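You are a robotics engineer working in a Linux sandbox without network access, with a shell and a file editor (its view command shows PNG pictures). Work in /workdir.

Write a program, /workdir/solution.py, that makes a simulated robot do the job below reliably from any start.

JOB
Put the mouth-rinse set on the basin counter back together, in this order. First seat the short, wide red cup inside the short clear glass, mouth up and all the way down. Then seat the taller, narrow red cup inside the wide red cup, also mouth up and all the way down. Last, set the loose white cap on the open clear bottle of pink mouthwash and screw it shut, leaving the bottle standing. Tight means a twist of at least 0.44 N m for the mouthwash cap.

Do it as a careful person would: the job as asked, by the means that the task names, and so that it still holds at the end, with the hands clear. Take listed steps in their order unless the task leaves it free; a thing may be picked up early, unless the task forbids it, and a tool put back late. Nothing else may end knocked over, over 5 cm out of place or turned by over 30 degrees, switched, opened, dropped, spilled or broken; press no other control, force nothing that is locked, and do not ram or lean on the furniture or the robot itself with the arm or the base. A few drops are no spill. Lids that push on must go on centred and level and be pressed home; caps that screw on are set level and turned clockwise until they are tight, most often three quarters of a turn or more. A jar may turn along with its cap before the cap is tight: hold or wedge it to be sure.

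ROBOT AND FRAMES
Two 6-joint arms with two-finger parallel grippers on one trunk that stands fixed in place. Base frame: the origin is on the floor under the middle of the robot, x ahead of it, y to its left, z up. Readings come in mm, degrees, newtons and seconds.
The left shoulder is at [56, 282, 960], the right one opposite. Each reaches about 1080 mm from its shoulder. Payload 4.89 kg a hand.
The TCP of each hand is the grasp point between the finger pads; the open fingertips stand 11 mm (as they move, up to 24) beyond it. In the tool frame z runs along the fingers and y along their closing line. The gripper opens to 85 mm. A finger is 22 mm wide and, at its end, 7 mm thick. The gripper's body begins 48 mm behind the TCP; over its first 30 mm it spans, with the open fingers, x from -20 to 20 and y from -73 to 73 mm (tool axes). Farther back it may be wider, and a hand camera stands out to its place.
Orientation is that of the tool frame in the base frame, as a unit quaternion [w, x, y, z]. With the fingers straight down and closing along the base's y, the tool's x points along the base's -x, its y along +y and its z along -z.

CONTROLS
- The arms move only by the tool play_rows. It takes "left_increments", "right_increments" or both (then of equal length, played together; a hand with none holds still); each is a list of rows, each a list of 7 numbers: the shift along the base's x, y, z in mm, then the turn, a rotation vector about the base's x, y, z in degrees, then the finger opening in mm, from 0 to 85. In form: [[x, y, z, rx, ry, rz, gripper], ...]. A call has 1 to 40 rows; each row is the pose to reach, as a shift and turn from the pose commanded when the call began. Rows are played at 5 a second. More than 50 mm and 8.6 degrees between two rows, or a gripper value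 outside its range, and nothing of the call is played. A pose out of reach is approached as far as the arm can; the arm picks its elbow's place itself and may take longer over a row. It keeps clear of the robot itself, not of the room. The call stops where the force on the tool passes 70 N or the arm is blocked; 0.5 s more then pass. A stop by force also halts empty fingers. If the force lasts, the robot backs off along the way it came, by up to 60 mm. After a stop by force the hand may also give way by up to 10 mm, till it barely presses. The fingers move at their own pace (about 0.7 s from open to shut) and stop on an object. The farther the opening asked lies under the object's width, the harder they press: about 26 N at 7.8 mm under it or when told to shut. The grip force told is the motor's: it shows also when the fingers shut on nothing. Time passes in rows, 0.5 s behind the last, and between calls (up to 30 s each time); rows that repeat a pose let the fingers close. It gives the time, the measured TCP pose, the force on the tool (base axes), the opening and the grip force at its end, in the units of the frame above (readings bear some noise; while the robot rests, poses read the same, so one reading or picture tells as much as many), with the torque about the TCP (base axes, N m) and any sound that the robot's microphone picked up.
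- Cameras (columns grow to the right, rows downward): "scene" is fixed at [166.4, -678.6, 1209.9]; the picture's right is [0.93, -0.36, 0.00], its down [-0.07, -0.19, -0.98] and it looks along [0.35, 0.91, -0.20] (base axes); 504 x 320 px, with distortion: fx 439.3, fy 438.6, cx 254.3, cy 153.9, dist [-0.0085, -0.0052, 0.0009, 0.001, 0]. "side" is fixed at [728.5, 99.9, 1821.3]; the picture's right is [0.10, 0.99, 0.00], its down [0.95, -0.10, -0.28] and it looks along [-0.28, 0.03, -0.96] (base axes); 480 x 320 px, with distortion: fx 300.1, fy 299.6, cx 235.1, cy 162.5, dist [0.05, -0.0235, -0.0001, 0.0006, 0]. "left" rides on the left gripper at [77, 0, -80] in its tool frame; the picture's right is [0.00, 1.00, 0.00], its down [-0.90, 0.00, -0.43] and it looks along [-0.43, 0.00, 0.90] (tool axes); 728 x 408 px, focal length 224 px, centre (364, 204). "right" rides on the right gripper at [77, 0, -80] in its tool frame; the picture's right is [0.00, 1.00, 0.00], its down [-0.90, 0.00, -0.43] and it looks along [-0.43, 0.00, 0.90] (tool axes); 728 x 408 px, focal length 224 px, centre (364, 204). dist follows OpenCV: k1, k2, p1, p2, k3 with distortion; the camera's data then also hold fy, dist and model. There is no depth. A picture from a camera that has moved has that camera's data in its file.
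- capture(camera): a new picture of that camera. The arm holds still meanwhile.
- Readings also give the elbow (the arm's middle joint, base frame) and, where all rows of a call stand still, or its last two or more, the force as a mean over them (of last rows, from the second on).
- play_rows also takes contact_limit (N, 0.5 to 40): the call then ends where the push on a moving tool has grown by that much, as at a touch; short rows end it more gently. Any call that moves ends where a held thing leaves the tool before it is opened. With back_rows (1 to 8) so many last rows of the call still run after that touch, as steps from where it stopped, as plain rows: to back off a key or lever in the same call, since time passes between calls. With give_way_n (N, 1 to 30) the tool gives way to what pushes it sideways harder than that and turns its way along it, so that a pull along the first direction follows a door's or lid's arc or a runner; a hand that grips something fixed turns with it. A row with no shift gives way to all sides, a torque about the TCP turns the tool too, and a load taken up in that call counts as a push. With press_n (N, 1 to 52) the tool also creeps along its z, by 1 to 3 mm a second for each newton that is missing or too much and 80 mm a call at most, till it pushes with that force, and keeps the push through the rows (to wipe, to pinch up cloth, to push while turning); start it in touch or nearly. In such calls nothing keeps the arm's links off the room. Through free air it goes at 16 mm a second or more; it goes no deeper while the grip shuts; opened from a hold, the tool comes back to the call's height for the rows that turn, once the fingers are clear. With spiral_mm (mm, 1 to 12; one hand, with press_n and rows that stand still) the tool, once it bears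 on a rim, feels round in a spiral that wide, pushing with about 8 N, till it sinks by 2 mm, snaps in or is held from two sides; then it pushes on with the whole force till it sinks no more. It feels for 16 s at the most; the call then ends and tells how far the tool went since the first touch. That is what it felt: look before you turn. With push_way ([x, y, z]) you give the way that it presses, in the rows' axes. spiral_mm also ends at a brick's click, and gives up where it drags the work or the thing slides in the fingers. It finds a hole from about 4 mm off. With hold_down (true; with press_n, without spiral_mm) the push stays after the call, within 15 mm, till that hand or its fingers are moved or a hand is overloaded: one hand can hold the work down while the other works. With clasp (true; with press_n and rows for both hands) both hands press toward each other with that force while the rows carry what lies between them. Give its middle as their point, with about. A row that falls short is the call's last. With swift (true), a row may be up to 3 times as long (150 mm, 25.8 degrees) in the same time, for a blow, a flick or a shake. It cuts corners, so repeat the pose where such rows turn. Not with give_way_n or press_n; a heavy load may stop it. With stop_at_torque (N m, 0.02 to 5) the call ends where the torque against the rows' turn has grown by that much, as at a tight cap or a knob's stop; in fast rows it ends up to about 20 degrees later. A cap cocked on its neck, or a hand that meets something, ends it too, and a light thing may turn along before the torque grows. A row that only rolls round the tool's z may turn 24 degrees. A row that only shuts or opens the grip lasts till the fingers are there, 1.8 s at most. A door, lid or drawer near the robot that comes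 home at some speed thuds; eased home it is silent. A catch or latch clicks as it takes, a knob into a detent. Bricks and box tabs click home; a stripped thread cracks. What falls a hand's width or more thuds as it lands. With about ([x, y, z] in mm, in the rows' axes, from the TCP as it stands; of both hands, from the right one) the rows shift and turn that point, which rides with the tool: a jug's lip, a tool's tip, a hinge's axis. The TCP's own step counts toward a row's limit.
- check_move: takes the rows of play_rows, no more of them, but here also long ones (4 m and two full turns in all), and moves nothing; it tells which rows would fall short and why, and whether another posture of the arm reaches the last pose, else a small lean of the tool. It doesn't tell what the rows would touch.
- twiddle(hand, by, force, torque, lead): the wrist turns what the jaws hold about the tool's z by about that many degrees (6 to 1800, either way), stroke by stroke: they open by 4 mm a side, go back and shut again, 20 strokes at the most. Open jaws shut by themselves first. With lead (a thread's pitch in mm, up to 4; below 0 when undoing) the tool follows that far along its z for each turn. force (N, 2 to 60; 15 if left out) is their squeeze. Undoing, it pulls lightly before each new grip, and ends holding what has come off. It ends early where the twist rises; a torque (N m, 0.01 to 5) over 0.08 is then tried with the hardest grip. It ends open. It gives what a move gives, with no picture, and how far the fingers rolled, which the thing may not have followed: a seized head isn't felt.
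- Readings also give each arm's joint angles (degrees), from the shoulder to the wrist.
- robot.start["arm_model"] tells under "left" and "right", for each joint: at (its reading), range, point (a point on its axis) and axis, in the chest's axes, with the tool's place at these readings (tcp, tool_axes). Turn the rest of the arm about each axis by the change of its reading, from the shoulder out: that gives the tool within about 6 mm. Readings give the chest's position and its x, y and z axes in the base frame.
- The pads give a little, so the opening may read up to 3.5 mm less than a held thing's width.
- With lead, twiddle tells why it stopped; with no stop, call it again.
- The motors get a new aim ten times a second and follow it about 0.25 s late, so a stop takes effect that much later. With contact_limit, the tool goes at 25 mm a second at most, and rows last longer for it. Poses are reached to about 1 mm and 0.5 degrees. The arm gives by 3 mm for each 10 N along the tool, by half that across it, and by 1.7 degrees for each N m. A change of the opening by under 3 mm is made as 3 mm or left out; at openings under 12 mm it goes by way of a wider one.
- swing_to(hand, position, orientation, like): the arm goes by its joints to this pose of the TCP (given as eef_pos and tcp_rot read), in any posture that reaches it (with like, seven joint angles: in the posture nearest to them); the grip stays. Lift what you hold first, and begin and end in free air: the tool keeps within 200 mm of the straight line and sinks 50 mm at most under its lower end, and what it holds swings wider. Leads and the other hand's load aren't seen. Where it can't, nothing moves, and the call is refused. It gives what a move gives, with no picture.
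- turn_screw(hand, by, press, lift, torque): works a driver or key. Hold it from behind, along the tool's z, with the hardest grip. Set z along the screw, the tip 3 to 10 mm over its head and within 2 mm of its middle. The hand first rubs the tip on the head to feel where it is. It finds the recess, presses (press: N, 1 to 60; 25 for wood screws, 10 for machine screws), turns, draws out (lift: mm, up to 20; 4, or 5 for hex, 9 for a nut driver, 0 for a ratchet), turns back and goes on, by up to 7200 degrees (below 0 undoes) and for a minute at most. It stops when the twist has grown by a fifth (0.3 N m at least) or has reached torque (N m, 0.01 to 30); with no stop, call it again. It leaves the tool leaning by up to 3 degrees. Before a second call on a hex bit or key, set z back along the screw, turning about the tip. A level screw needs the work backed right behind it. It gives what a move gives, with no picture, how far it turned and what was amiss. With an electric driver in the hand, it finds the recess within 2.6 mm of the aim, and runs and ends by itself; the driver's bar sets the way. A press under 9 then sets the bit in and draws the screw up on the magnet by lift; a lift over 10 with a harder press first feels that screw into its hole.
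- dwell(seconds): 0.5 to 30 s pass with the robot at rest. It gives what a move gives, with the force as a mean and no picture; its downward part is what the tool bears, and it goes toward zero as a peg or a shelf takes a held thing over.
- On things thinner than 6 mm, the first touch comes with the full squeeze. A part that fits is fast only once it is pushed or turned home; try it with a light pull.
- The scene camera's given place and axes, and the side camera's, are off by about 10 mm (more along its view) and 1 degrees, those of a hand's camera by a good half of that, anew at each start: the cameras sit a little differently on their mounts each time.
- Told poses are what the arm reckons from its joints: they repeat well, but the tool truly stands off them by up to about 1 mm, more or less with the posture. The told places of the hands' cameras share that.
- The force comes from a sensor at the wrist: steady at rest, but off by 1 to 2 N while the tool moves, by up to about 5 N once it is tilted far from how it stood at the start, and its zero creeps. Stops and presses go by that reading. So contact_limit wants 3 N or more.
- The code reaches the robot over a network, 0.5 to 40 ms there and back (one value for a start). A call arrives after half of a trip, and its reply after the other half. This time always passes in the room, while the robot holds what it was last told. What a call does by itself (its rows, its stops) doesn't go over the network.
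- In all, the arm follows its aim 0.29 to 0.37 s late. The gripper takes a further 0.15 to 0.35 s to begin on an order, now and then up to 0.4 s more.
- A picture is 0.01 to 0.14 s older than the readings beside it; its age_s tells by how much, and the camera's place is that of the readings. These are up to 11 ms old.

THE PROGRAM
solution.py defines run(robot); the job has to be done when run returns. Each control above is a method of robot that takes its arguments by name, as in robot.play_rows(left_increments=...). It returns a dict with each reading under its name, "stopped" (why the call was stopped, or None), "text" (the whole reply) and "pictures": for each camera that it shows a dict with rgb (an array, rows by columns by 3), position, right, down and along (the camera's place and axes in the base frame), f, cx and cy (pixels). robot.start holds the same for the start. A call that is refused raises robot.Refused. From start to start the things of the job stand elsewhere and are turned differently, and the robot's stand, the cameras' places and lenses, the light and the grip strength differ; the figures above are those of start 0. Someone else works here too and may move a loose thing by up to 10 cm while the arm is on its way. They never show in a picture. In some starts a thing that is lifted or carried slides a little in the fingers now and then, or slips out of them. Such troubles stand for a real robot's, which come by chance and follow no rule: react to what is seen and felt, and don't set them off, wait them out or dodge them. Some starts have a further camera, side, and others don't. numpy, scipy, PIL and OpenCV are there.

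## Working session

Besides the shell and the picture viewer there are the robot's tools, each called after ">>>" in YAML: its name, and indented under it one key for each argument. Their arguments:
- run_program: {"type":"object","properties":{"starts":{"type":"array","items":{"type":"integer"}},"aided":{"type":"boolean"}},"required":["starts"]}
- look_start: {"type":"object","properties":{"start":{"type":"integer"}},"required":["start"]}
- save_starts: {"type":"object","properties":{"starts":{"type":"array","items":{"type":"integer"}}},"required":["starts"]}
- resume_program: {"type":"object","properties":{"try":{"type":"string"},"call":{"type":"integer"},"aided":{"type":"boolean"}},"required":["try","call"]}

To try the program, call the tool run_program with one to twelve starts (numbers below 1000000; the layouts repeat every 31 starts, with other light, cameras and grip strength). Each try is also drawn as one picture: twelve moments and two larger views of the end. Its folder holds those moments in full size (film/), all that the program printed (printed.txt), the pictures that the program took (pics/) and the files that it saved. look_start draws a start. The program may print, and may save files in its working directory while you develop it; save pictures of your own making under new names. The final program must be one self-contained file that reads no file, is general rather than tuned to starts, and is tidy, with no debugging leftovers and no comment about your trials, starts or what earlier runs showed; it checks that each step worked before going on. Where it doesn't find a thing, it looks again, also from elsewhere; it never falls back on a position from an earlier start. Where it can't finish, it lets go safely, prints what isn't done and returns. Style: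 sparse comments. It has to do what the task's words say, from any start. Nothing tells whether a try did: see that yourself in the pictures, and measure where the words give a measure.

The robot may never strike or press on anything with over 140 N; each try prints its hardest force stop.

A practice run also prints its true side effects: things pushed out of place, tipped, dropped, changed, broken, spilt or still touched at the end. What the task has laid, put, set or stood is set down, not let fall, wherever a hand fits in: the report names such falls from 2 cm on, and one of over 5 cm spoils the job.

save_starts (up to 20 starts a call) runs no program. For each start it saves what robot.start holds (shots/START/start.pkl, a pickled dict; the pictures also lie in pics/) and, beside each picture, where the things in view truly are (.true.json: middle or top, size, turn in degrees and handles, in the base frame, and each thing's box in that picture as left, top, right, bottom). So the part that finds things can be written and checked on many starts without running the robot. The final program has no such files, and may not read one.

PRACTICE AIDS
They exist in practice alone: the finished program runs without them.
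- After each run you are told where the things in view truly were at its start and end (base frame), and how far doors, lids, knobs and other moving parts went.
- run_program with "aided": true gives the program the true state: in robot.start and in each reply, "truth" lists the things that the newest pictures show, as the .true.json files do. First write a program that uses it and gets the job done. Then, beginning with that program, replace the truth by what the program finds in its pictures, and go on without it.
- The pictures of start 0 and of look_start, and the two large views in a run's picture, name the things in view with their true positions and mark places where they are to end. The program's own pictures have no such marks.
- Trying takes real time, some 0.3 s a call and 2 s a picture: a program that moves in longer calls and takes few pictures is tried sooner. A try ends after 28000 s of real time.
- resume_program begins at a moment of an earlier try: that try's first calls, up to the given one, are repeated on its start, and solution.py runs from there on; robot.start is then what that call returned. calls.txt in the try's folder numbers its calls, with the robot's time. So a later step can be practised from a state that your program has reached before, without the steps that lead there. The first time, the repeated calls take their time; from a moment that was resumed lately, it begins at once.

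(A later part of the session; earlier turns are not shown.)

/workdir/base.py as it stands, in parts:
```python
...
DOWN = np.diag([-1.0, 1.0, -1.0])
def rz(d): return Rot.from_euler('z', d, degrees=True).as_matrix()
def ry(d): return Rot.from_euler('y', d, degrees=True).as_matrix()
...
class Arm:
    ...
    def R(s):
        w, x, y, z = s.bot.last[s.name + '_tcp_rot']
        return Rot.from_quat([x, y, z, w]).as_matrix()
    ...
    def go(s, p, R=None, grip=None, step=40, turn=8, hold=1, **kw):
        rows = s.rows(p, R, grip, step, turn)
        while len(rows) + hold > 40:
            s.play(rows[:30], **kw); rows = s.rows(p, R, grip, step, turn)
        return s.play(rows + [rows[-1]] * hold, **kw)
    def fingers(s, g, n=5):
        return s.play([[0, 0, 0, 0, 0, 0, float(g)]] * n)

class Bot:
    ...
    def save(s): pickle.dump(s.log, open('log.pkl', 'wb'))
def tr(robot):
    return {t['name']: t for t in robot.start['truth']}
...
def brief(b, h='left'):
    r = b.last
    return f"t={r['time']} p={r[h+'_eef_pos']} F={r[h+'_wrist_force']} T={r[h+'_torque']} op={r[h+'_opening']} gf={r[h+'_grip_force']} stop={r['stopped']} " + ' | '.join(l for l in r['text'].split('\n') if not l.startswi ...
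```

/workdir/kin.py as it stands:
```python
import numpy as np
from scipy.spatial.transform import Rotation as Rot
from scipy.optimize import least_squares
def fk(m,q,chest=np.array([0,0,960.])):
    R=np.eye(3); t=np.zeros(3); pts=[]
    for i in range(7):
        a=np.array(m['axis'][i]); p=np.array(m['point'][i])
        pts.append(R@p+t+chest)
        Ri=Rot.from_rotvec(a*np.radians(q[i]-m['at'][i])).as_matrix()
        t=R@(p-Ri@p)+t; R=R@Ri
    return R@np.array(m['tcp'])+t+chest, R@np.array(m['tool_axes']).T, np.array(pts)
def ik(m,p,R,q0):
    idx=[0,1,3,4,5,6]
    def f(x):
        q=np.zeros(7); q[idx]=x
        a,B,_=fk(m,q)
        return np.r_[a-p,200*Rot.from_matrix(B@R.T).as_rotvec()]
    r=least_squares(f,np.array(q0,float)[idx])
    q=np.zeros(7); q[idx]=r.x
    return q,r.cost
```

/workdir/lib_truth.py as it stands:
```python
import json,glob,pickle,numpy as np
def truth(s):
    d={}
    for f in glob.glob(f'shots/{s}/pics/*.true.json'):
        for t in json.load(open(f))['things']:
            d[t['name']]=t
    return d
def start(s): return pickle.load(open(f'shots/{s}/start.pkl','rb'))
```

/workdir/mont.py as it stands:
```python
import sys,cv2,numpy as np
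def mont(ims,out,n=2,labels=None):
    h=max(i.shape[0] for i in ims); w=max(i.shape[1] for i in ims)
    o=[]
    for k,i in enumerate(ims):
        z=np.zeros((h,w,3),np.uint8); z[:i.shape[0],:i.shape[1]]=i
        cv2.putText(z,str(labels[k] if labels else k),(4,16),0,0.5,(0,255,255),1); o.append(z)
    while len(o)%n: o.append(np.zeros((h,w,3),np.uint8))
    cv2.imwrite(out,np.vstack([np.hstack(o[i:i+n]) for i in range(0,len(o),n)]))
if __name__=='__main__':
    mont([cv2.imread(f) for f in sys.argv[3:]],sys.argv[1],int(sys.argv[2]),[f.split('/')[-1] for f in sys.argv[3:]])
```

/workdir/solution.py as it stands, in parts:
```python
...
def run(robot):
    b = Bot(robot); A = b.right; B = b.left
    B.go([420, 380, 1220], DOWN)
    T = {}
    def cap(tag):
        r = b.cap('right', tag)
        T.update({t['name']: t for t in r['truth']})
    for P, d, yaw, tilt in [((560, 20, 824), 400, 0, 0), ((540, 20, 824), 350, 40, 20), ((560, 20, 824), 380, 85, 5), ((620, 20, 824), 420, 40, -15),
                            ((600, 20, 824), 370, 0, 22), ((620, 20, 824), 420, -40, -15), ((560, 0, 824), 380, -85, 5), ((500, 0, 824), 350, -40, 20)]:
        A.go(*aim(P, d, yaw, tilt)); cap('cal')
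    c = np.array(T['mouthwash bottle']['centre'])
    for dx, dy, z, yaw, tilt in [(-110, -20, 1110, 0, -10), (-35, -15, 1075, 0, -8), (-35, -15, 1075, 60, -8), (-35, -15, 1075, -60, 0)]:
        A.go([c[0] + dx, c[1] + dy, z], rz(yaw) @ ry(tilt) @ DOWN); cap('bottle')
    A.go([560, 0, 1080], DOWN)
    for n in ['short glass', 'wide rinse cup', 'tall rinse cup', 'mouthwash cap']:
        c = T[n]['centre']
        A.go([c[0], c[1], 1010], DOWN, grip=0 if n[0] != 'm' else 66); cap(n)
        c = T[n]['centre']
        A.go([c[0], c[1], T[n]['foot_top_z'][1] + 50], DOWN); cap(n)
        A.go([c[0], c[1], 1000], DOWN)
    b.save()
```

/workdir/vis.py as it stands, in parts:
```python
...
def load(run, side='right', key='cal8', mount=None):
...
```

View /workdir/v/a.png

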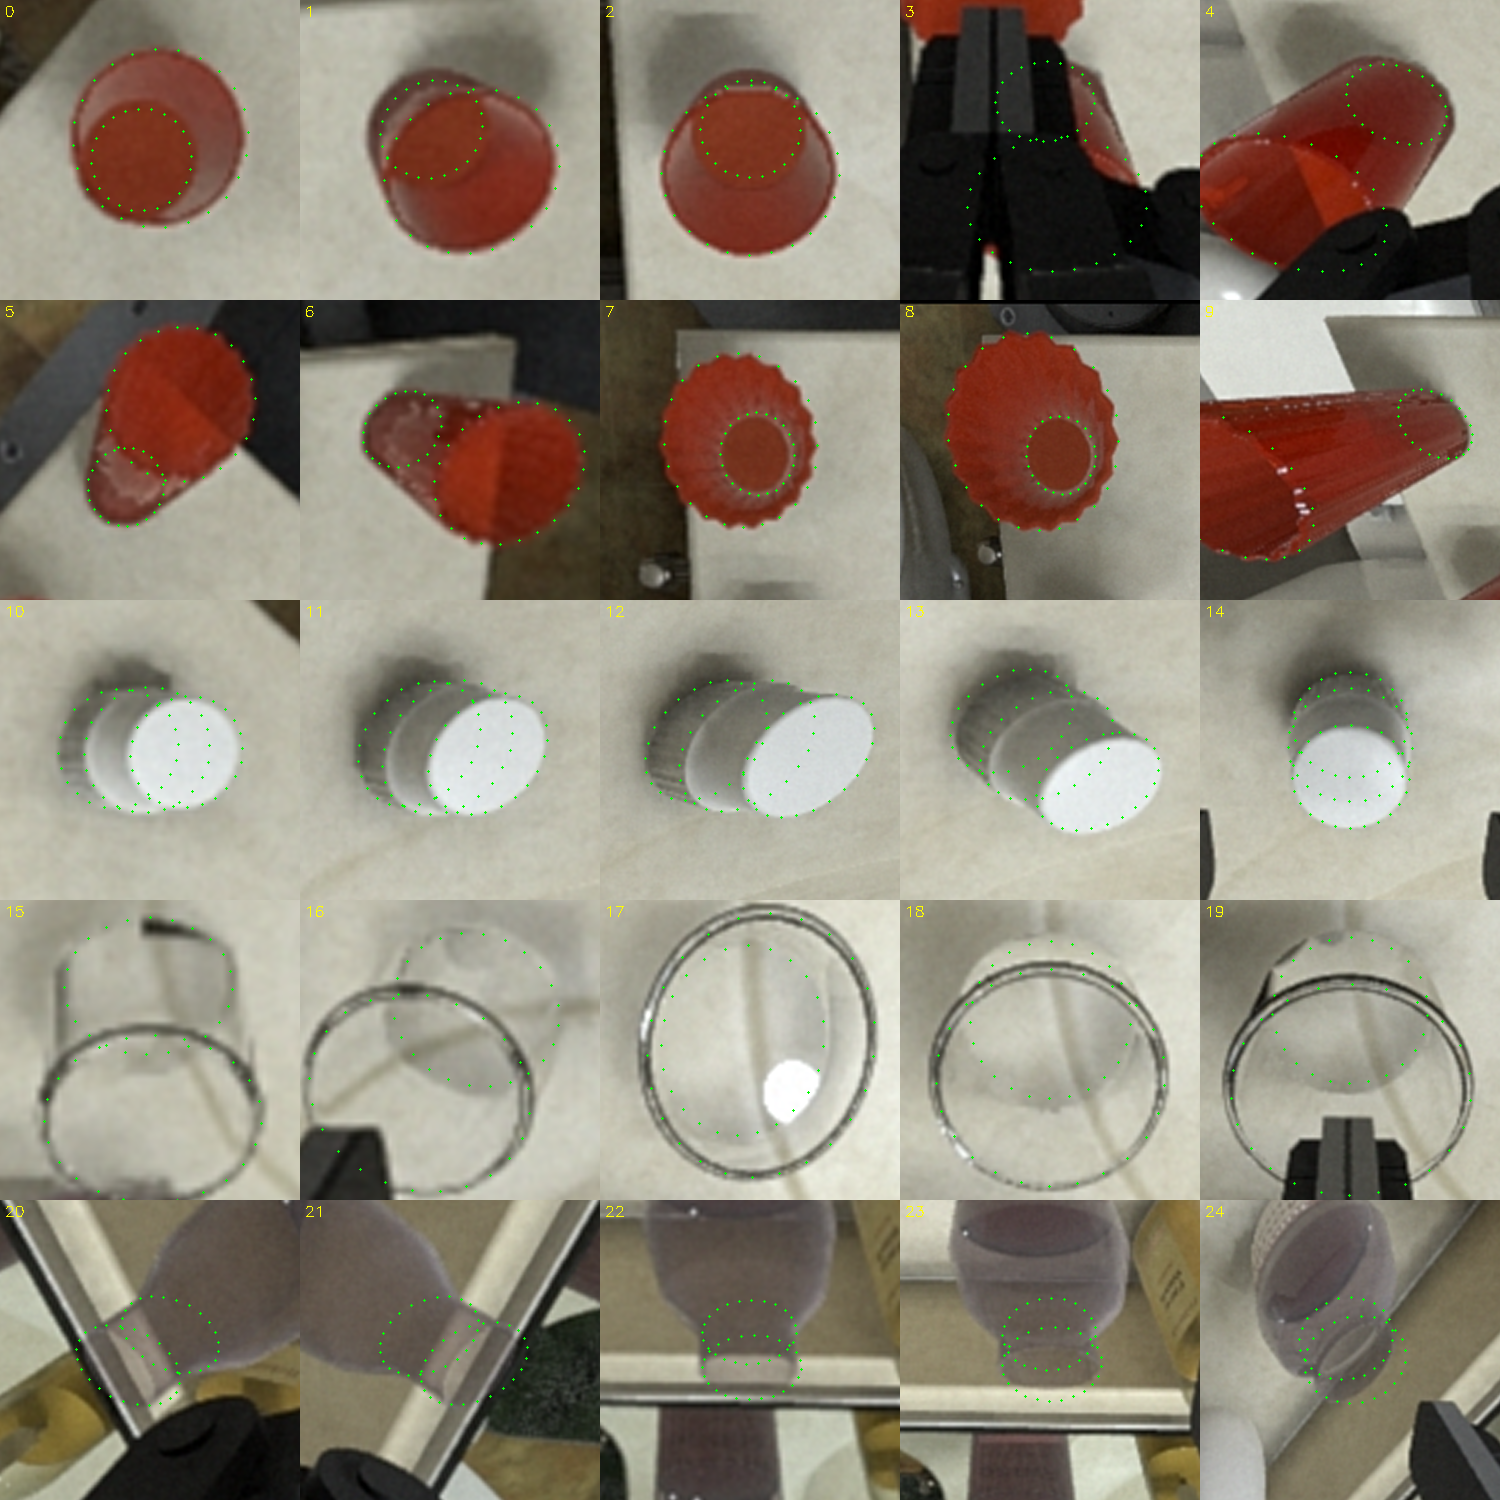

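View /workdir/v/b.png

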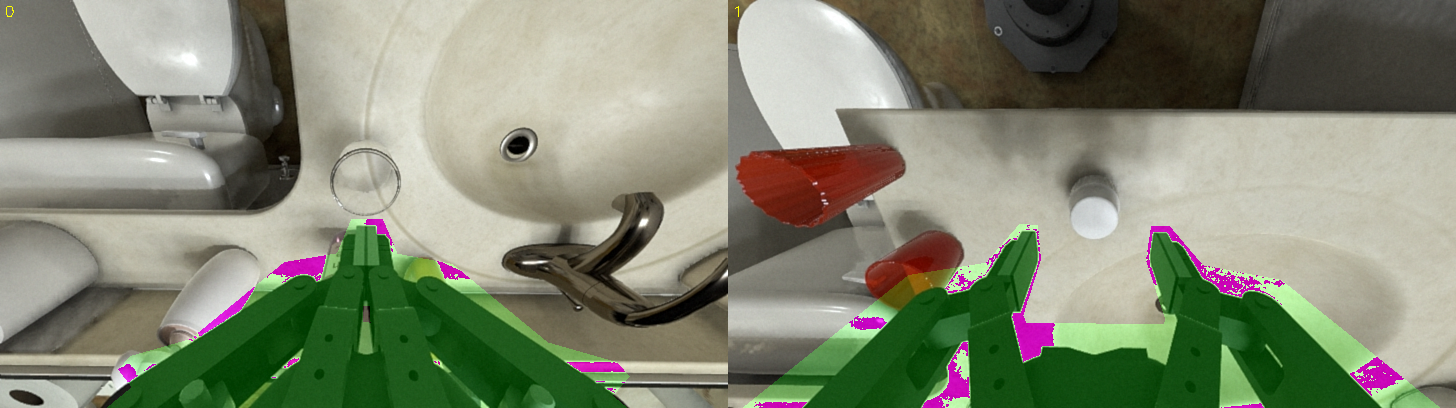

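```bash
cd /workdir && cat > t3.py <<'EOF'
from kin import *
from base import *
from lib_truth import *
np.set_printoptions(precision=0,suppress=True,linewidth=160)
m=start(0)['arm_model']['left']
for b in [(780,21),(830,27),(830,-162),(672,-120),(730,-170),(780,-70)]:
  for yaw in (-8,0,-15):
    H = rz(yaw) @ ry(-90) @ rz(180) @ DOWN
    for back in (0,100):
        p=np.array([b[0],b[1],950.])-H[:,2]*back
        q,c=ik(m,p,H,[30,30,0,100,35,-120,0])
        print(b,yaw,back,q,round(c,1),fk(m,q)[2][[3,4,5,6]].tolist().__repr__() if 0 else fk(m,q)[2][[3,4,5,6]].ravel())
H = rz(-8) @ ry(-90) @ rz(180) @ DOWN
for p in [(560,250,1120),(600,300,1150),(600,0,1100)]:
    q,c=ik(m,np.array(p,float),H,[30,30,0,100,35,-120,0]); print(p,q,c,fk(m,q)[2][[3,4,5,6]].ravel())
EOF
python3 t3.py
```

```text
(780, 21) -8 0 [  24.   40.    0.   87.   37. -106.   -0.] 0.0 [ 307.  300. 1285.  593.  170. 1050.  540.   55. 1050.  639.   41.  950.]
(780, 21) -8 100 [  28.   31.    0.  103.   44. -110.   -0.] 0.0 [ 252.  312. 1324.  500.  181. 1050.  441.   69. 1050.  540.   55.  950.]
(780, 21) 0 0 [  27.   42.    0.   83.   35. -117.   -0.] 0.0 [ 311.  282. 1274.  596.  134. 1050.  538.   21. 1050.  638.   21.  950.]
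(780, 21) 0 100 [  32.   34.    0.   97.   42. -122.   -0.] 0.0 [ 259.  285. 1311.  506.  128. 1050.  438.   21. 1050.  538.   21.  950.]
(780, 21) -15 0 [ 22.  39.   0.  89.  38. -97.  -0.] 0.0 [ 305.  315. 1291.  593.  202. 1050.  546.   84. 1050.  643.   58.  950.]
(780, 21) -15 100 [ 23.  29.   0. 107.  46. -98.  -0.] 0.0 [ 248.  333. 1331.  499.  226. 1050.  450.  109. 1050.  546.   84.  950.]
(830, 27) -8 0 [  22.   44.    0.   79.   33. -104.   -0.] 0.0 [ 333.  302. 1263.  638.  178. 1050.  590.   61. 1050.  689.   47.  950.]
(830, 27) -8 100 [  25.   35.    0.   97.   41. -107.   -0.] 0.0 [ 277.  313. 1309.  544.  190. 1050.  491.   75. 1050.  590.   61.  950.]
(830, 27) 0 0 [  25.   47.    0.   75.   31. -115.   -0.] 0.0 [ 337.  284. 1252.  641.  142. 1050.  588.   27. 1050.  688.   27.  950.]
(830, 27) 0 100 [  29.   38.    0.   91.   39. -119.   -0.] 0.0 [ 284.  287. 1296.  550.  138. 1050.  488.   27. 1050.  588.   27.  950.]
(830, 27) -15 0 [ 19.  43.   0.  81.  34. -94.  -0.] 0.0 [ 332.  317. 1270.  638.  209. 1050.  596.   90. 1050.  693.   64.  950.]
(830, 27) -15 100 [ 20.  33.   0. 100.  43. -95.  -0.] 0.0 [ 274.  334. 1317.  543.  235. 1050.  500.  115. 1050.  596.   90.  950.]
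(830, -162) -8 0 [  36.   62.    0.   45.   16. -118.   -0.] 0.0 [ 360.  195. 1160.  665.  -25. 1050.  590. -128. 1050.  689. -142.  950.]
(830, -162) -8 100 [  40.   50.    0.   68.   28. -122.   -0.] 0.0 [ 306.  205. 1232.  573.  -17. 1050.  491. -114. 1050.  590. -128.  950.]
(830, -162) 0 0 [  38.   67.    0.   35.   12. -128.   -0.] 0.0 [ 363.  174. 1128.  666.  -62. 1050.  588. -162. 1050.  688. -162.  950.]
(830, -162) 0 100 [  43.   55.    0.   58.   23. -133.   -0.] 0.0 [ 310.  177. 1203.  575.  -69. 1050.  488. -162. 1050.  588. -162.  950.]
(830, -162) -15 0 [  34.   59.    0.   50.   19. -109.   -0.] 0.0 [ 359.  212. 1179.  667.    6. 1050.  596.  -99. 1050.  693. -125.  950.]
(830, -162) -15 100 [  37.   47.    0.   74.   31. -112.   -0.] 0.0 [ 305.  229. 1250.  575.   28. 1050.  500.  -74. 1050.  596.  -99.  950.]
(672, -120) -8 0 [  41.   43.    0.   81.   34. -123.   -0.] 0.0 [ 273.  223. 1271.  516.    9. 1050.  432.  -86. 1050.  531. -100.  950.]
(672, -120) -8 100 [  47.   36.    0.   95.   41. -129.   -0.] 0.0 [ 224.  233. 1305.  426.   14. 1050.  333.  -72. 1050.  432.  -86.  950.]
(672, -120) 0 0 [  44.   46.    0.   75.   31. -134.   -0.] 0.0 [ 276.  203. 1255.  518.  -28. 1050.  430. -120. 1050.  530. -120.  950.]
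(672, -120) 0 100 [  51.   40.    0.   87.   37. -141.   -0.] 0.0 [ 229.  203. 1284.  428.  -40. 1050.  330. -120. 1050.  430. -120.  950.]
(672, -120) -15 0 [  39.   41.    0.   85.   36. -114.   -0.] 0.0 [ 272.  240. 1282.  518.   41. 1050.  438.  -57. 1050.  535.  -83.  950.]
(672, -120) -15 100 [  43.   33.    0.  101.   43. -118.   -0.] 0.0 [ 221.  257. 1318.  429.   61. 1050.  342.  -32. 1050.  438.  -57.  950.]
(730, -170) -8 0 [  41.   52.    0.   63.   26. -123.   -0.] 0.0 [ 308.  192. 1219.  574.  -41. 1050.  490. -136. 1050.  589. -150.  950.]
(730, -170) -8 100 [  46.   44.    0.   80.   34. -128.   -0.] 0.0 [ 258.  202. 1266.  483.  -35. 1050.  391. -122. 1050.  490. -136.  950.]
(730, -170) 0 0 [  43.   56.    0.   56.   22. -133.   -0.] 0.0 [ 311.  172. 1197.  575.  -78. 1050.  488. -170. 1050.  588. -170.  950.]
(730, -170) 0 100 [  49.   49.    0.   70.   29. -139.   -0.] 0.0 [ 262.  173. 1241.  484.  -88. 1050.  388. -170. 1050.  488. -170.  950.]
(730, -170) -15 0 [  39.   50.    0.   68.   28. -114.   -0.] 0.0 [ 308.  210. 1234.  576.   -9. 1050.  496. -107. 1050.  593. -133.  950.]
(730, -170) -15 100 [  43.   40.    0.   86.   37. -118.   -0.] 0.0 [ 257.  226. 1283.  486.   11. 1050.  400.  -82. 1050.  496. -107.  950.]
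(780, -70) -8 0 [  32.   47.    0.   73.   31. -114.   -0.] 0.0 [ 321.  250. 1249.  607.   71. 1050.  540.  -36. 1050.  639.  -50.  950.]
(780, -70) -8 100 [  36.   38.    0.   91.   39. -118.   -0.] 0.0 [ 268.  260. 1295.  516.   80. 1050.  441.  -22. 1050.  540.  -36.  950.]
(780, -70) 0 0 [  34.   50.    0.   68.   28. -124.   -0.] 0.0 [ 324.  230. 1234.  610.   35. 1050.  538.  -70. 1050.  638.  -70.  950.]
(780, -70) 0 100 [  40.   42.    0.   83.   35. -130.   -0.] 0.0 [ 274.  233. 1276.  519.   27. 1050.  438.  -70. 1050.  538.  -70.  950.]
(780, -70) -15 0 [  29.   45.    0.   77.   32. -104.   -0.] 0.0 [ 320.  266. 1259.  608.  103. 1050.  546.   -7. 1050.  643.  -33.  950.]
(780, -70) -15 100 [  32.   35.    0.   95.   41. -107.   -0.] 0.0 [ 265.  283. 1306.  517.  126. 1050.  450.   18. 1050.  546.   -7.  950.]
(560, 250, 1120) [  1. -14.   0. 127.  23. -83.  -0.] 1.1220079650720262e-26 [ -39.  414. 1373.  321.  411. 1220.  320.  284. 1220.  419.  270. 1120.]
(600, 300, 1150) [ -9. -12.   0. 121.  19. -73.  -0.] 8.9986660865696e-25 [ -27.  399. 1376.  340.  459. 1250.  360.  334. 1250.  459.  320. 1150.]
(600, 0, 1100) [  36.   16.    0.  100.   26. -118.   -0.] 2.3272478462279335e-22 [ 150.  345. 1369.  435.  136. 1200.  360.   34. 1200.  459.   20. 1100.]
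```

```bash
cd /workdir && cat > e9.py <<'EOF'
def quat(R):
    x, y, z, w = Rot.from_matrix(R).as_quat(); return [float(w), float(x), float(y), float(z)]
def run(robot):
    b = Bot(robot); A = b.right; B = b.left
    T = tr(robot)
    def cap(cam, tag):
        r = b.cap(cam, tag); T.update({t['name']: t for t in r['truth']})
    H = rz(-8) @ ry(-90) @ rz(180) @ DOWN
    b.last = robot.swing_to(hand='left', position=[560, 300, 1200], orientation=quat(H), like=[1, -14, 0, 127, 23, -83, 0]); print(b.last['left_joint angles'], b.last['time'])
    r = robot.check_move(right_increments=[[100, 0, 0, 0, 0, 0, 50], [500, 200, 0, 0, 0, 0, 50]]); print({k: v for k, v in r.items() if k != 'pictures'})
    r = robot.check_move(right_increments=[[100, 0, 0, 0, 0, 0, 50]]); print({k: v for k, v in r.items() if k != 'pictures'})
    A.go([600, 0, 1100], DOWN, grip=66); cap('right', 'o')
    c = T['mouthwash cap']['centre']; t = np.array(T['mouthwash bottle']['centre'], float)
    A.go([c[0], c[1], 950], DOWN); cap('right', 'c'); c = T['mouthwash cap']['centre']
    A.go([c[0], c[1], 851], DOWN, step=20); cap('right', 'c'); A.fingers(0); cap('right', 'grip')
    A.go([c[0], c[1], 950], DOWN, step=20); cap('right', 'lift')
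    A.go([t[0] - 110, t[1], 950], DOWN, step=30)
    A.go([t[0] - 110, t[1], 1090], DOWN, step=30); cap('right', 'near')
    A.go([t[0], t[1], 1090], DOWN, step=30); cap('right', 'over')
    p = np.array([t[0], t[1], 950.])
    B.go(p - H[:, 2] * 130 + [0, 0, 60], H); cap('left', 'h')
    B.go(p - H[:, 2] * 90, H); cap('left', 'h')
    B.go(p + H[:, 2] * 3, H, step=10, contact_limit=4); cap('left', 'h'); B.fingers(0); cap('left', 'h'); print(brief(b))
    print(T['mouthwash bottle'], T['mouthwash cap'], A.p)
    for d in [(0, 0), (2, 0), (3, 0), (4, 0), (5, 0), (0, 2), (0, 3), (0, 4), (-3, 0), (0, -3)]:
        A.go([t[0] + d[0], t[1] + d[1], 1053], DOWN, step=10)
        A.go([t[0] + d[0], t[1] + d[1], 1030], DOWN, step=1.5, contact_limit=4); cap('left', str(d))
        print(d, A.p, b.last['right_wrist_force'], T['mouthwash cap']['centre'], T['mouthwash cap']['tilt'], T['mouthwash bottle']['centre'], T['mouthwash bottle']['tilt'])
        A.go([A.p[0], A.p[1], 1053], DOWN, step=10)
    b.save()
EOF
cat base.py e9.py > solution.py
```

```text
(no output)
```

>>> run_program:
  starts: [0]
  aided: true

```text
start 0: the program crashed; ended at 0 s after 1 calls; force stops 0; side effects: none; picture: runs/010_start0/film.png
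truly, at the start (base frame, mm): wide rinse cup middle [457.0, 0.0, 849.0], turned -113.0 degrees; cup glass top [669.0, 32.0, 829.0], turned -151.0 degrees; tall rinse cup middle [370.0, -20.0, 858.0], turned 135.0 degrees; rinse cup top [457.0, 0.0, 828.0], turned -113.0 degrees; mouthwash bottle middle [780.0, 21.0, 922.0], turned -90.0 degrees; foam soap pump middle [823.0, -165.0, 980.0], slid to -0.0 (shut 0.0, open 7.0); foam soap pump collar middle [826.0, -162.0, 949.0], turned -90.0 degrees; short glass middle [669.0, 32.0, 857.0], turned -151.0 degrees; mouthwash cap middle [400.0, 150.0, 844.0], turned -90.0 degrees; foam soap dispenser middle [826.0, -162.0, 883.0], turned -90.0 degrees; sprayer head middle [417.0, 671.0, 1083.0], turned -128.0 degrees; faucet lever middle [790.0, 325.0, 928.0], turned to -0.0 degrees (shut 0.0, open 28.0); face wash pump middle [833.0, 120.0, 1021.0], slid to -0.0 (shut 0.0, open 8.0); face wash pump collar middle [837.0, 119.0, 989.0], turned -18.0 degrees; bathroom cleaner trigger middle [434.0, 691.0, 1075.0], turned to -0.0 degrees (shut 0.0, open 20.0)
truly, at the end (base frame, mm): wide rinse cup middle [457.0, 0.0, 849.0], turned -113.0 degrees; cup glass top [669.0, 32.0, 829.0], turned -151.0 degrees; tall rinse cup middle [370.0, -20.0, 858.0], turned 135.0 degrees; rinse cup top [457.0, 0.0, 828.0], turned -113.0 degrees; mouthwash bottle middle [780.0, 21.0, 922.0], turned -90.0 degrees; foam soap pump middle [823.0, -165.0, 980.0], slid to -0.0 (shut 0.0, open 7.0); foam soap pump collar middle [826.0, -162.0, 949.0], turned -90.0 degrees; short glass middle [669.0, 32.0, 857.0], turned -151.0 degrees; mouthwash cap middle [400.0, 150.0, 844.0], turned -90.0 degrees; foam soap dispenser middle [826.0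, -162.0, 883.0], turned -90.0 degrees; sprayer head middle [417.0, 671.0, 1083.0], turned -128.0 degrees; faucet lever middle [790.0, 325.0, 928.0], turned to -0.0 degrees (shut 0.0, open 28.0); face wash pump middle [833.0, 120.0, 1021.0], slid to -0.0 (shut 0.0, open 8.0); face wash pump collar middle [837.0, 119.0, 989.0], turned -18.0 degrees; bathroom cleaner trigger middle [434.0, 691.0, 1075.0], turned to -0.0 degrees (shut 0.0, open 20.0)
truly, parts that move: foam soap pump slides from 0 (shut) to 7 (open) mm: -0 at the start, -0 to -0 on the way, -0 at the end; faucet lever turns from 0 (shut) to 28 (open) degrees: -0 at the start, -0 to -0 on the way, -0 at the end; face wash pump slides from 0 (shut) to 8 (open) mm: -0 at the start, -0 to -0 on the way, -0 at the end; bathroom cleaner trigger turns from 0 (shut) to 20 (open) degrees: -0 at the start, -0 to -0 on the way, -0 at the end
Traceback (most recent call last):
  File "solution.py", line 65, in run
    b.last = robot.swing_to(hand='left', position=[560, 300, 1200], orientation=quat(H), like=[1, -14, 0, 127, 23, -83, 0]); print(b.last['left_joint angles'], b.last['time'])
             ~~~~~~~~~~~~~~^^^^^^^^^^^^^^^^^^^^^^^^^^^^^^^^^^^^^^^^^^^^^^^^^^^^^^^^^^^^^^^^^^^^^^^^^^^^^^^^^^^^^^^^^^^^^^^^
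Refused: it found no way there; nothing moved
```

```bash
cd /workdir && cat > t3.py <<'EOF'
from kin import *
from base import *
from lib_truth import *
np.set_printoptions(precision=0,suppress=True,linewidth=160)
S=start(0); m=S['arm_model']['left']
print(m['range'])
for s in range(20):
    S=start(s); print(s,S['left_eef_pos'],S['left_joint angles'],S['right_eef_pos'],S['right_joint angles'])
H = rz(-8) @ ry(-90) @ rz(180) @ DOWN
qa,c=ik(m,np.array([420,380,1220.]),DOWN,[0,0,0,85,78,90,0])
qb,c=ik(m,np.array([620,330,1200.]),H,[1,-14,0,127,23,-83,0])
print(qa,qb)
for t in np.linspace(0,1,9):
    q=qa+(qb-qa)*t; p,R,pts=fk(m,q); print(q,p,R[:,2]*100,R[:,0]*100,pts[[3,4,5]].ravel())
EOF
python3 t3.py
```

```text
[[-170.0, 170.0], [-95.0, 112.0], [0.0, 0.0], [2.0, 164.0], [-66.0, 273.0], [-170.0, 170.0], [-175.0, 175.0]]
0 [489.2, 273.2, 1218.9] [1.7, -6.8, 0.0, 85.2, 78.4, 90.0, 1.7] [536.5, -162.6, 1160.6] [14.1, 4.4, 0.0, 82.9, 87.4, 90.0, 14.2]
1 [372.5, 110.1, 1260.6] [27.0, -7.4, 0.0, 79.4, 72.2, 89.9, 26.8] [506.5, -240.6, 1203.1] [5.8, -3.4, 0.0, 84.4, 81.0, 90.0, 5.8]
2 [380.0, 77.8, 1249.2] [30.3, -3.8, 0.0, 78.0, 74.1, 89.9, 30.3] [622.7, -430.0, 1159.1] [-14.8, 7.4, 0.0, 79.7, 87.1, 90.0, -14.8]
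3 [481.7, 286.1, 1234.9] [-0.1, -8.0, 0.0, 83.9, 76.0, 90.0, 0.0] [443.6, -167.1, 1244.0] [16.4, -5.2, 0.0, 80.0, 74.8, 90.0, 16.5]
4 [457.3, 125.4, 1206.3] [20.8, -1.5, 0.0, 82.2, 80.8, 90.0, 20.8] [430.8, -199.5, 1252.3] [12.6, -8.8, 0.0, 81.8, 73.0, 90.0, 12.9]
5 [458.3, 123.3, 1180.8] [21.0, -1.6, 0.0, 86.1, 84.5, 90.0, 21.0] [500.1, -254.4, 1207.2] [4.0, -4.8, 0.0, 85.2, 80.4, 89.9, 4.2]
6 [477.7, 293.4, 1164.5] [-1.0, -10.2, 0.0, 96.1, 85.9, 90.0, -1.0] [459.7, -117.6, 1173.5] [21.6, -1.1, 0.0, 86.7, 85.8, 90.0, 21.6]
7 [439.0, 177.5, 1244.3] [15.2, -6.6, 0.0, 81.2, 74.7, 89.9, 15.3] [369.7, -117.8, 1254.5] [26.3, -8.5, 0.0, 81.2, 72.8, 90.0, 26.3]
8 [454.2, 136.4, 1188.8] [19.7, -3.0, 0.0, 86.3, 83.2, 90.0, 19.7] [541.7, -330.6, 1178.9] [-5.3, -2.5, 0.0, 87.2, 84.7, 90.0, -5.3]
9 [452.3, 143.5, 1230.6] [19.0, -2.8, 0.0, 79.8, 76.9, 90.0, 19.0] [534.3, -168.7, 1157.7] [13.5, 3.8, 0.0, 83.8, 87.6, 90.0, 13.4]
10 [525.0, 194.8, 1196.4] [10.8, 1.5, 0.0, 80.7, 82.1, 89.9, 10.8] [432.3, -194.7, 1255.5] [13.2, -8.3, 0.0, 81.0, 72.9, 89.9, 13.2]
11 [528.1, 187.9, 1174.9] [11.5, 1.9, 0.0, 83.3, 85.3, 90.0, 11.5] [524.1, -198.8, 1185.0] [10.3, 0.9, 0.0, 82.9, 83.8, 89.9, 10.5]
12 [496.3, 261.4, 1240.0] [3.2, -4.7, 0.0, 80.2, 75.5, 90.0, 3.2] [444.8, -164.3, 1239.7] [16.7, -5.1, 0.0, 80.6, 75.6, 89.9, 16.7]
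13 [529.4, 285.7, 1221.1] [0.1, -2.0, 0.0, 80.5, 78.6, 90.1, 0.1] [520.0, -209.2, 1165.8] [9.3, -0.5, 0.0, 87.1, 86.6, 90.0, 9.3]
14 [428.9, 202.0, 1250.4] [12.3, -9.2, 0.0, 82.5, 73.2, 90.0, 12.4] [484.2, -282.3, 1171.6] [0.5, -8.8, 0.0, 93.9, 85.0, 90.0, 0.5]
15 [539.7, 153.2, 1169.7] [14.9, 5.5, 0.0, 80.3, 85.9, 89.9, 14.8] [495.6, -262.7, 1158.7] [3.1, -6.5, 0.0, 93.7, 87.3, 90.0, 3.0]
16 [375.1, 99.6, 1261.1] [28.1, -5.9, 0.0, 78.1, 72.1, 90.0, 28.1] [432.3, -194.4, 1242.7] [13.3, -8.6, 0.0, 83.1, 74.5, 90.0, 13.3]
17 [502.9, 247.4, 1209.0] [4.9, -4.1, 0.0, 84.2, 80.2, 90.0, 4.9] [446.2, -161.5, 1221.2] [17.0, -5.3, 0.0, 83.6, 78.4, 90.0, 17.1]
18 [435.5, 188.1, 1262.1] [14.0, -7.1, 0.0, 78.9, 71.9, 90.0, 13.9] [446.3, -159.1, 1212.4] [17.3, -5.3, 0.0, 84.8, 79.6, 90.0, 17.3]
19 [459.9, 114.1, 1175.2] [22.0, -0.6, 0.0, 85.9, 85.1, 90.0, 21.9] [500.7, -250.0, 1240.9] [4.6, -3.5, 0.0, 78.9, 75.3, 90.0, 4.5]
[-15. -20.   0.  95.  75.  90. -15.] [-14. -12.   0. 113.  11. -68.  -0.]
[-15. -20.   0.  95.  75.  90. -15.] [ 420.  380. 1220.] [  -0.    0. -100.] [-100.   -0.   -0.] [ -75.  376. 1361.  290.  476. 1462.  324.  354. 1462.]
[-15. -19.   0.  97.  67.  70. -13.] [ 408.  291. 1200.] [ -9. -37. -92.] [-99.  -4.  11.] [ -69.  378. 1363.  301.  479. 1443.  335.  356. 1443.]
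[-15. -18.   0.  99.  59.  51. -12.] [ 405.  215. 1212.] [-12. -69. -71.] [-96. -10.  26.] [ -63.  380. 1365.  312.  481. 1423.  345.  358. 1423.]
[-15. -17.   0. 102.  51.  31. -10.] [ 421.  163. 1244.] [ -5. -90. -43.] [-89. -15.  43.] [ -56.  382. 1367.  321.  483. 1403.  354.  360. 1403.]
[-15. -16.   0. 104.  43.  11.  -8.] [ 459.  141. 1278.] [ 12. -98. -14.] [-77. -18.  61.] [ -50.  384. 1369.  329.  484. 1382.  361.  361. 1382.]
[-15. -15.   0. 106.  35.  -9.  -6.] [ 511.  153. 1299.] [ 37. -93.   8.] [-61. -18.  77.] [ -43.  386. 1371.  336.  485. 1362.  368.  362. 1362.]
[-15. -14.   0. 108.  27. -28.  -4.] [ 566.  193. 1293.] [ 65. -74.  18.] [-41. -14.  90.] [ -37.  388. 1373.  341.  486. 1341.  373.  363. 1341.]
[-14. -13.   0. 111.  19. -48.  -2.] [ 607.  256. 1258.] [ 87. -47.  14.] [-20.  -8.  98.] [ -30.  389. 1374.  346.  486. 1320.  377.  364. 1320.]
[-14. -12.   0. 113.  11. -68.  -0.] [ 620.  330. 1200.] [ 99. -14.   0.] [  0.   0. 100.] [ -24.  391. 1376.  349.  487. 1300.  380.  364. 1300.]
```

```bash
cd /workdir && python3 - <<'EOF'
s=open('e9.py').read()
old=s[s.index("    b.last = robot.swing_to"):s.index("    r = robot.check_move")]
new='''    B.go([420, 380, 1220], DOWN)
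    swing(b, 'left', [-8, -12, 0, 113, 11, -74, 0])
'''
s=s.replace(old,new)
s='''def fk(m,q,chest):
    R=np.eye(3); t=np.zeros(3)
    for i in range(7):
        a=np.array(m['axis'][i]); p=np.array(m['point'][i])
        Ri=Rot.from_rotvec(a*np.radians(q[i]-m['at'][i])).as_matrix()
        t=R@(p-Ri@p)+t; R=R@Ri
    return R@np.array(m['tcp'])+t+chest, R@np.array(m['tool_axes']).T
def swing(b, side, q1):
    q0 = np.array(b.last[side + '_joint angles'])
    for t in (0.35, 0.7, 1):
        q = q0 + (np.array(q1) - q0) * t
        p, R = fk(b.robot.start['arm_model'][side], q, np.array(b.last['chest position']))
        b.last = b.robot.swing_to(hand=side, position=p.tolist(), orientation=quat(R), like=q.tolist()); print(b.last[side + '_joint angles'], b.last['time'])
'''+s
open('e9.py','w').write(s)
EOF
cat base.py e9.py > solution.py
```

```text
(no output)
```

>>> run_program:
  starts: [0]
  aided: true

```text
start 0: the program ran to its end; ended at 85 s after 69 calls; force stops 0; side effects: mouthwash is still touched; mouthwash/cap is still touched; picture: runs/011_start0/film.png
truly, at the start (base frame, mm): wide rinse cup middle [457.0, 0.0, 849.0], turned -113.0 degrees; cup glass top [669.0, 32.0, 829.0], turned -151.0 degrees; tall rinse cup middle [370.0, -20.0, 858.0], turned 135.0 degrees; rinse cup top [457.0, 0.0, 828.0], turned -113.0 degrees; mouthwash bottle middle [780.0, 21.0, 922.0], turned -90.0 degrees; foam soap pump middle [823.0, -165.0, 980.0], slid to -0.0 (shut 0.0, open 7.0); foam soap pump collar middle [826.0, -162.0, 949.0], turned -90.0 degrees; short glass middle [669.0, 32.0, 857.0], turned -151.0 degrees; mouthwash cap middle [400.0, 150.0, 844.0], turned -90.0 degrees; foam soap dispenser middle [826.0, -162.0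, 883.0], turned -90.0 degrees; sprayer head middle [417.0, 671.0, 1083.0], turned -128.0 degrees; faucet lever middle [790.0, 325.0, 928.0], turned to -0.0 degrees (shut 0.0, open 28.0); face wash pump middle [833.0, 120.0, 1021.0], slid to -0.0 (shut 0.0, open 8.0); face wash pump collar middle [837.0, 119.0, 989.0], turned -18.0 degrees; bathroom cleaner trigger middle [434.0, 691.0, 1075.0], turned to -0.0 degrees (shut 0.0, open 20.0)
truly, at the end (base frame, mm): wide rinse cup middle [457.0, 0.0, 849.0], turned -113.0 degrees; cup glass top [669.0, 32.0, 829.0], turned -151.0 degrees; tall rinse cup middle [370.0, -20.0, 858.0], turned 135.0 degrees; rinse cup top [457.0, 0.0, 828.0], turned -113.0 degrees; mouthwash bottle middle [781.0, 21.0, 923.0], turned -82.0 degrees; mouthwash cap middle [780.0, 19.0, 1045.0], turned -90.0 degrees; face wash pump middle [833.0, 120.0, 1021.0], slid to -0.0 (shut 0.0, open 8.0); face wash pump collar middle [837.0, 119.0, 989.0], turned -18.0 degrees; face wash bottle middle [837.0, 119.0, 905.0], turned -18.0 degrees; short glass middle [669.0, 32.0, 857.0], turned -151.0 degrees; foam soap pump collar middle [826.0, -162.0, 949.0], turned -90.0 degrees; foam soap pump middle [823.0, -165.0, 980.0], slid to -0.0 (shut 0.0, open 7.0); foam soap dispenser middle [826.0, -162.0, 883.0], turned -90.0 degrees; faucet lever middle [790.0, 325.0, 928.0], turned to -0.0 degrees (shut 0.0, open 28.0); faucet temperature swivel middle [807.0, 325.0, 899.0], turned to -0.0 degrees (shut -45.0, open 45.0); drain lift rod middle [848.0, 325.0, 863.0], slid to -0.0 (shut 0.0, open 22.0)
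truly, parts that move: foam soap pump slides from 0 (shut) to 7 (open) mm: -0 at the start, -0 to -0 on the way, -0 at the end; faucet lever turns from 0 (shut) to 28 (open) degrees: -0 at the start, -0 to -0 on the way, -0 at the end; face wash pump slides from 0 (shut) to 8 (open) mm: -0 at the start, -0 to -0 on the way, -0 at the end; bathroom cleaner trigger turns from 0 (shut) to 20 (open) degrees: -0 at the start, -0 to -0 on the way, -0 at the end; hand soap pump slides from 0 (shut) to 14 (open) mm: -0 at the start, -0 to -0 on the way, -0 at the end; faucet temperature swivel turns from -45 (shut) to 45 (open) degrees: -0 at the start, -0 to -0 on the way, -0 at the end; lotion pump slides from 0 (shut) to 8 (open) mm: -0 at the start, -0 to -0 on the way, -0 at the end; drain lift rod slides from 0 (shut) to 22 (open) mm: -0 at the start, -0 to -0 on the way, -0 at the end
ar', 'centre': [826.0, -162.0, 949.0], 'size': [26.0, 25.0, 11.0], 'yaw': -90.0, 'tilt': 0, 'foot_top_z': [943.0, 954.0]}, {'name': 'faucet temperature swivel', 'centre': [807.0, 325.0, 899.0], 'handles': [[732.0, 325.0, 951.0]], 'moves': 'turns', 'axis': [0.0, 0.0, 1.0], 'pivot': [807.0, 325.0, 899.0], 'now': -0.0, 'shut_open': [-45.0, 45.0]}, {'name': 'lotion pump', 'centre': [816.0, 552.0, 1014.0], 'handles': [[817.0, 557.0, 1020.0]], 'moves': 'slides', 'axis': [0.0, 0.0, -1.0], 'now': -0.0, 'shut_open': [0.0, 8.0]}, {'name': 'hand soap pump', 'centre': [706.0, 616.0, 1024.0], 'handles': [[712.0, 622.0, 1029.0]], 'moves': 'slides', 'axis': [0.0, 0.0, -1.0], 'now': -0.0, 'shut_open': [0.0, 14.0]}, {'name': 'short glass', 'centre': [669.0, 32.0, 857.0], 'size': [69.0, 69.0, 67.0], 'yaw': -151.0, 'tilt': 0, 'foot_top_z': [824.0, 891.0]}, {'name': 'lotion pump collar', 'centre': [817.0, 557.0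, 983.0], 'size': [35.0, 34.0, 24.0], 'yaw': -38.0, 'tilt': 0, 'foot_top_z': [971.0, 995.0]}, {'name': 'hand soap pump collar', 'centre': [712.0, 622.0, 984.0], 'size': [36.0, 35.0, 29.0], 'yaw': -30.0, 'tilt': 0, 'foot_top_z': [970.0, 999.0]}]}
t=34.3 p=[782.7, 20.5, 950.0] F=[-0.6, 0.3, -4.1] T=[0.11, -0.5, -0.07] op=76.5 gf=26.4 stop=None 
{'name': 'mouthwash bottle', 'centre': [780.0, 21.0, 922.0], 'size': [78.0, 45.0, 197.0], 'yaw': -90.0, 'tilt': 0, 'foot_top_z': [824.0, 1021.0]} {'name': 'mouthwash cap', 'centre': [774.0, 20.0, 1083.0], 'size': [42.0, 41.0, 40.0], 'yaw': -90.0, 'tilt': 1, 'foot_top_z': [1063.0, 1104.0]} [ 774.1   20.  1089.6]
(0, 0) [ 779.9   20.7 1037.4] [0.6, 0.9, 1.1] [780.0, 21.0, 1031.0] 0 [780.0, 21.0, 923.0] 0
(2, 0) [ 781.7   20.8 1037.8] [-0.4, 0.2, 0.9] [782.0, 21.0, 1031.0] 1 [780.0, 21.0, 923.0] 1
(3, 0) [ 782.7   20.9 1037.9] [0.4, 0.6, 0.8] [783.0, 21.0, 1031.0] 1 [780.0, 21.0, 923.0] 1
(4, 0) [ 783.1   20.6 1038.1] [0.5, -0.2, 1.1] [784.0, 21.0, 1031.0] 2 [780.0, 21.0, 923.0] 2
(5, 0) [ 784.8   20.7 1038.1] [0.6, 0.3, 0.1] [785.0, 21.0, 1031.0] 2 [781.0, 21.0, 923.0] 2
(0, 2) [ 779.8   22.6 1049.1] [0.4, 0.0, 0.2] [780.0, 23.0, 1042.0] 2 [781.0, 21.0, 923.0] 3
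(0, 3) [ 779.6   23.7 1048.8] [0.1, -0.2, 0.7] [780.0, 24.0, 1042.0] 2 [781.0, 21.0, 923.0] 3
(0, 4) [ 780.    25.4 1048.9] [0.2, 0.2, -0.2] [780.0, 26.0, 1042.0] 2 [781.0, 21.0, 923.0] 3
(-3, 0) [ 776.8   20.8 1048.9] [-0.3, -0.1, 0.5] [777.0, 21.0, 1042.0] 2 [781.0, 21.0, 923.0] 3
(0, -3) [ 780.1   18.5 1032.2] [0.0, 0.6, 1.3] [780.0, 19.0, 1025.0] 2 [781.0, 21.0, 923.0] 3
```

```bash
cd /workdir && cut -c1-700 runs/011_start0/printed.txt | head -5; python3 - <<'EOF'
import pickle,cv2
from mont import mont
L=pickle.load(open('runs/011_start0/log.pkl','rb'))
for i,e in enumerate(L):
    T={t['name']:t for t in e[4]}
    b=T.get('mouthwash bottle')
    print(i,e[0],e[1],b and (b['centre'],b['yaw'],b['tilt']),e[3]['left_opening'])
idx=[3,4,5,6,10,11,16,20]
mont([L[i][2]['rgb'][...,::-1] for i in idx],'v/a.png',2,idx)
EOF
grep -n "" runs/011_start0/calls.txt | sed -n 1,34p | cut -c1-110
```

```text
[-12.9, -16.9, 0.0, 100.9, 52.6, 32.6, -10.0] 3.6
[-10.3, -14.3, 0.0, 107.4, 30.1, -24.7, -4.6] 5.6
[-8.1, -12.0, 0.0, 112.9, 10.9, -73.7, 0.0] 7.4
{'stopped': None, 'text': 'right hand would fall short: row 2 (row 2: joint 3 at its end (1 is at the shoulder); short by 279.0 mm and 0.0 degrees; no clear posture reaches the last pose from here)', 'right hand would fall short': 'row 2 (row 2: joint 3 at its end (1 is at the shoulder); short by 279.0 mm and 0.0 degrees; no clear posture reaches the last pose from here)', 'truth': [{'name': 'wide rinse cup', 'centre': [457.0, 0.0, 849.0], 'size': [54.0, 54.0, 50.0], 'yaw': -113.0, 'tilt': 0, 'foot_top_z': [824.0, 874.0]}, {'name': 'cup glass', 'top': [669.0, 32.0, 829.0], 'size': [47.0, 47.0], 'yaw': -151.0}, {'name': 'tall rinse cup', 'centre': [370.0, -20.0, 858.0], 'size': [44.0, 44.0, 6
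{'stopped': None, 'text': 'every row is in reach', 'every row is in reach': '', 'truth': [{'name': 'wide rinse cup', 'centre': [457.0, 0.0, 849.0], 'size': [54.0, 54.0, 50.0], 'yaw': -113.0, 'tilt': 0, 'foot_top_z': [824.0, 874.0]}, {'name': 'cup glass', 'top': [669.0, 32.0, 829.0], 'size': [47.0, 47.0], 'yaw': -151.0}, {'name': 'tall rinse cup', 'centre': [370.0, -20.0, 858.0], 'size': [44.0, 44.0, 68.0], 'yaw': 135.0, 'tilt': 0, 'foot_top_z': [824.0, 892.0]}, {'name': 'rinse cup', 'top': [457.0, 0.0, 828.0], 'size': [30.0, 30.0], 'yaw': -113.0}, {'name': 'mouthwash bottle', 'centre': [780.0, 21.0, 922.0], 'size': [78.0, 45.0, 197.0], 'yaw': -90.0, 'tilt': 0, 'foot_top_z': [824.0, 1021.0]},
0 o right ([780.0, 21.0, 922.0], -90.0, 0) 85.1
1 c right ([780.0, 21.0, 922.0], -90.0, 0) 85.1
2 c right ([780.0, 21.0, 922.0], -90.0, 0) 85.1
3 grip right ([780.0, 21.0, 922.0], -90.0, 0) 85.1
4 lift right ([780.0, 21.0, 922.0], -90.0, 0) 85.1
5 near right ([780.0, 21.0, 922.0], -90.0, 0) 85.1
6 over right ([780.0, 21.0, 922.0], -90.0, 0) 85.1
7 h left ([780.0, 21.0, 922.0], -90.0, 0) 85.1
8 h left ([780.0, 21.0, 922.0], -90.0, 0) 85.1
9 h left ([780.0, 21.0, 922.0], -90.0, 0) 85.1
10 h left ([780.0, 21.0, 922.0], -90.0, 0) 76.5
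11 (0, 0) left ([780.0, 21.0, 923.0], -90.0, 0) 76.5
12 (2, 0) left ([780.0, 21.0, 923.0], -89.0, 1) 76.5
13 (3, 0) left ([780.0, 21.0, 923.0], -86.0, 1) 75.5
14 (4, 0) left ([780.0, 21.0, 923.0], -86.0, 2) 75.5
15 (5, 0) left ([781.0, 21.0, 923.0], -82.0, 2) 74.4
16 (0, 2) left ([781.0, 21.0, 923.0], -82.0, 3) 74.4
17 (0, 3) left ([781.0, 21.0, 923.0], -82.0, 3) 74.4
18 (0, 4) left ([781.0, 21.0, 923.0], -82.0, 3) 74.4
19 (-3, 0) left ([781.0, 21.0, 923.0], -82.0, 3) 74.4
20 (0, -3) left ([781.0, 21.0, 923.0], -82.0, 3) 74.4
1:1 1.7 s play_rows
2:2 3.6 s swing_to
3:3 5.6 s swing_to
4:4 7.4 s swing_to
5:5 7.4 s check_move
6:6 7.4 s check_move
7:7 9.2 s play_rows
8:8 9.2 s capture
9:9 11.7 s play_rows
10:10 11.7 s capture
11:11 13.5 s play_rows
12:12 13.5 s capture
13:13 15.8 s play_rows
14:14 15.8 s capture
15:15 17.6 s play_rows
16:16 17.6 s capture
17:17 20.5 s play_rows
18:18 22.3 s play_rows
19:19 22.3 s capture
20:20 23.8 s play_rows
21:21 23.8 s capture
22:22 26.4 s play_rows
23:23 26.4 s capture
24:24 27.7 s play_rows
25:25 27.7 s capture
26:26 32.2 s play_rows
27:27 32.2 s capture
28:28 34.3 s play_rows
29:29 34.3 s capture
30:30 35.9 s play_rows
31:31 39.2 s play_rows
32:32 39.2 s capture
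33:33 40.5 s play_rows
34:34 41.5 s play_rows
```

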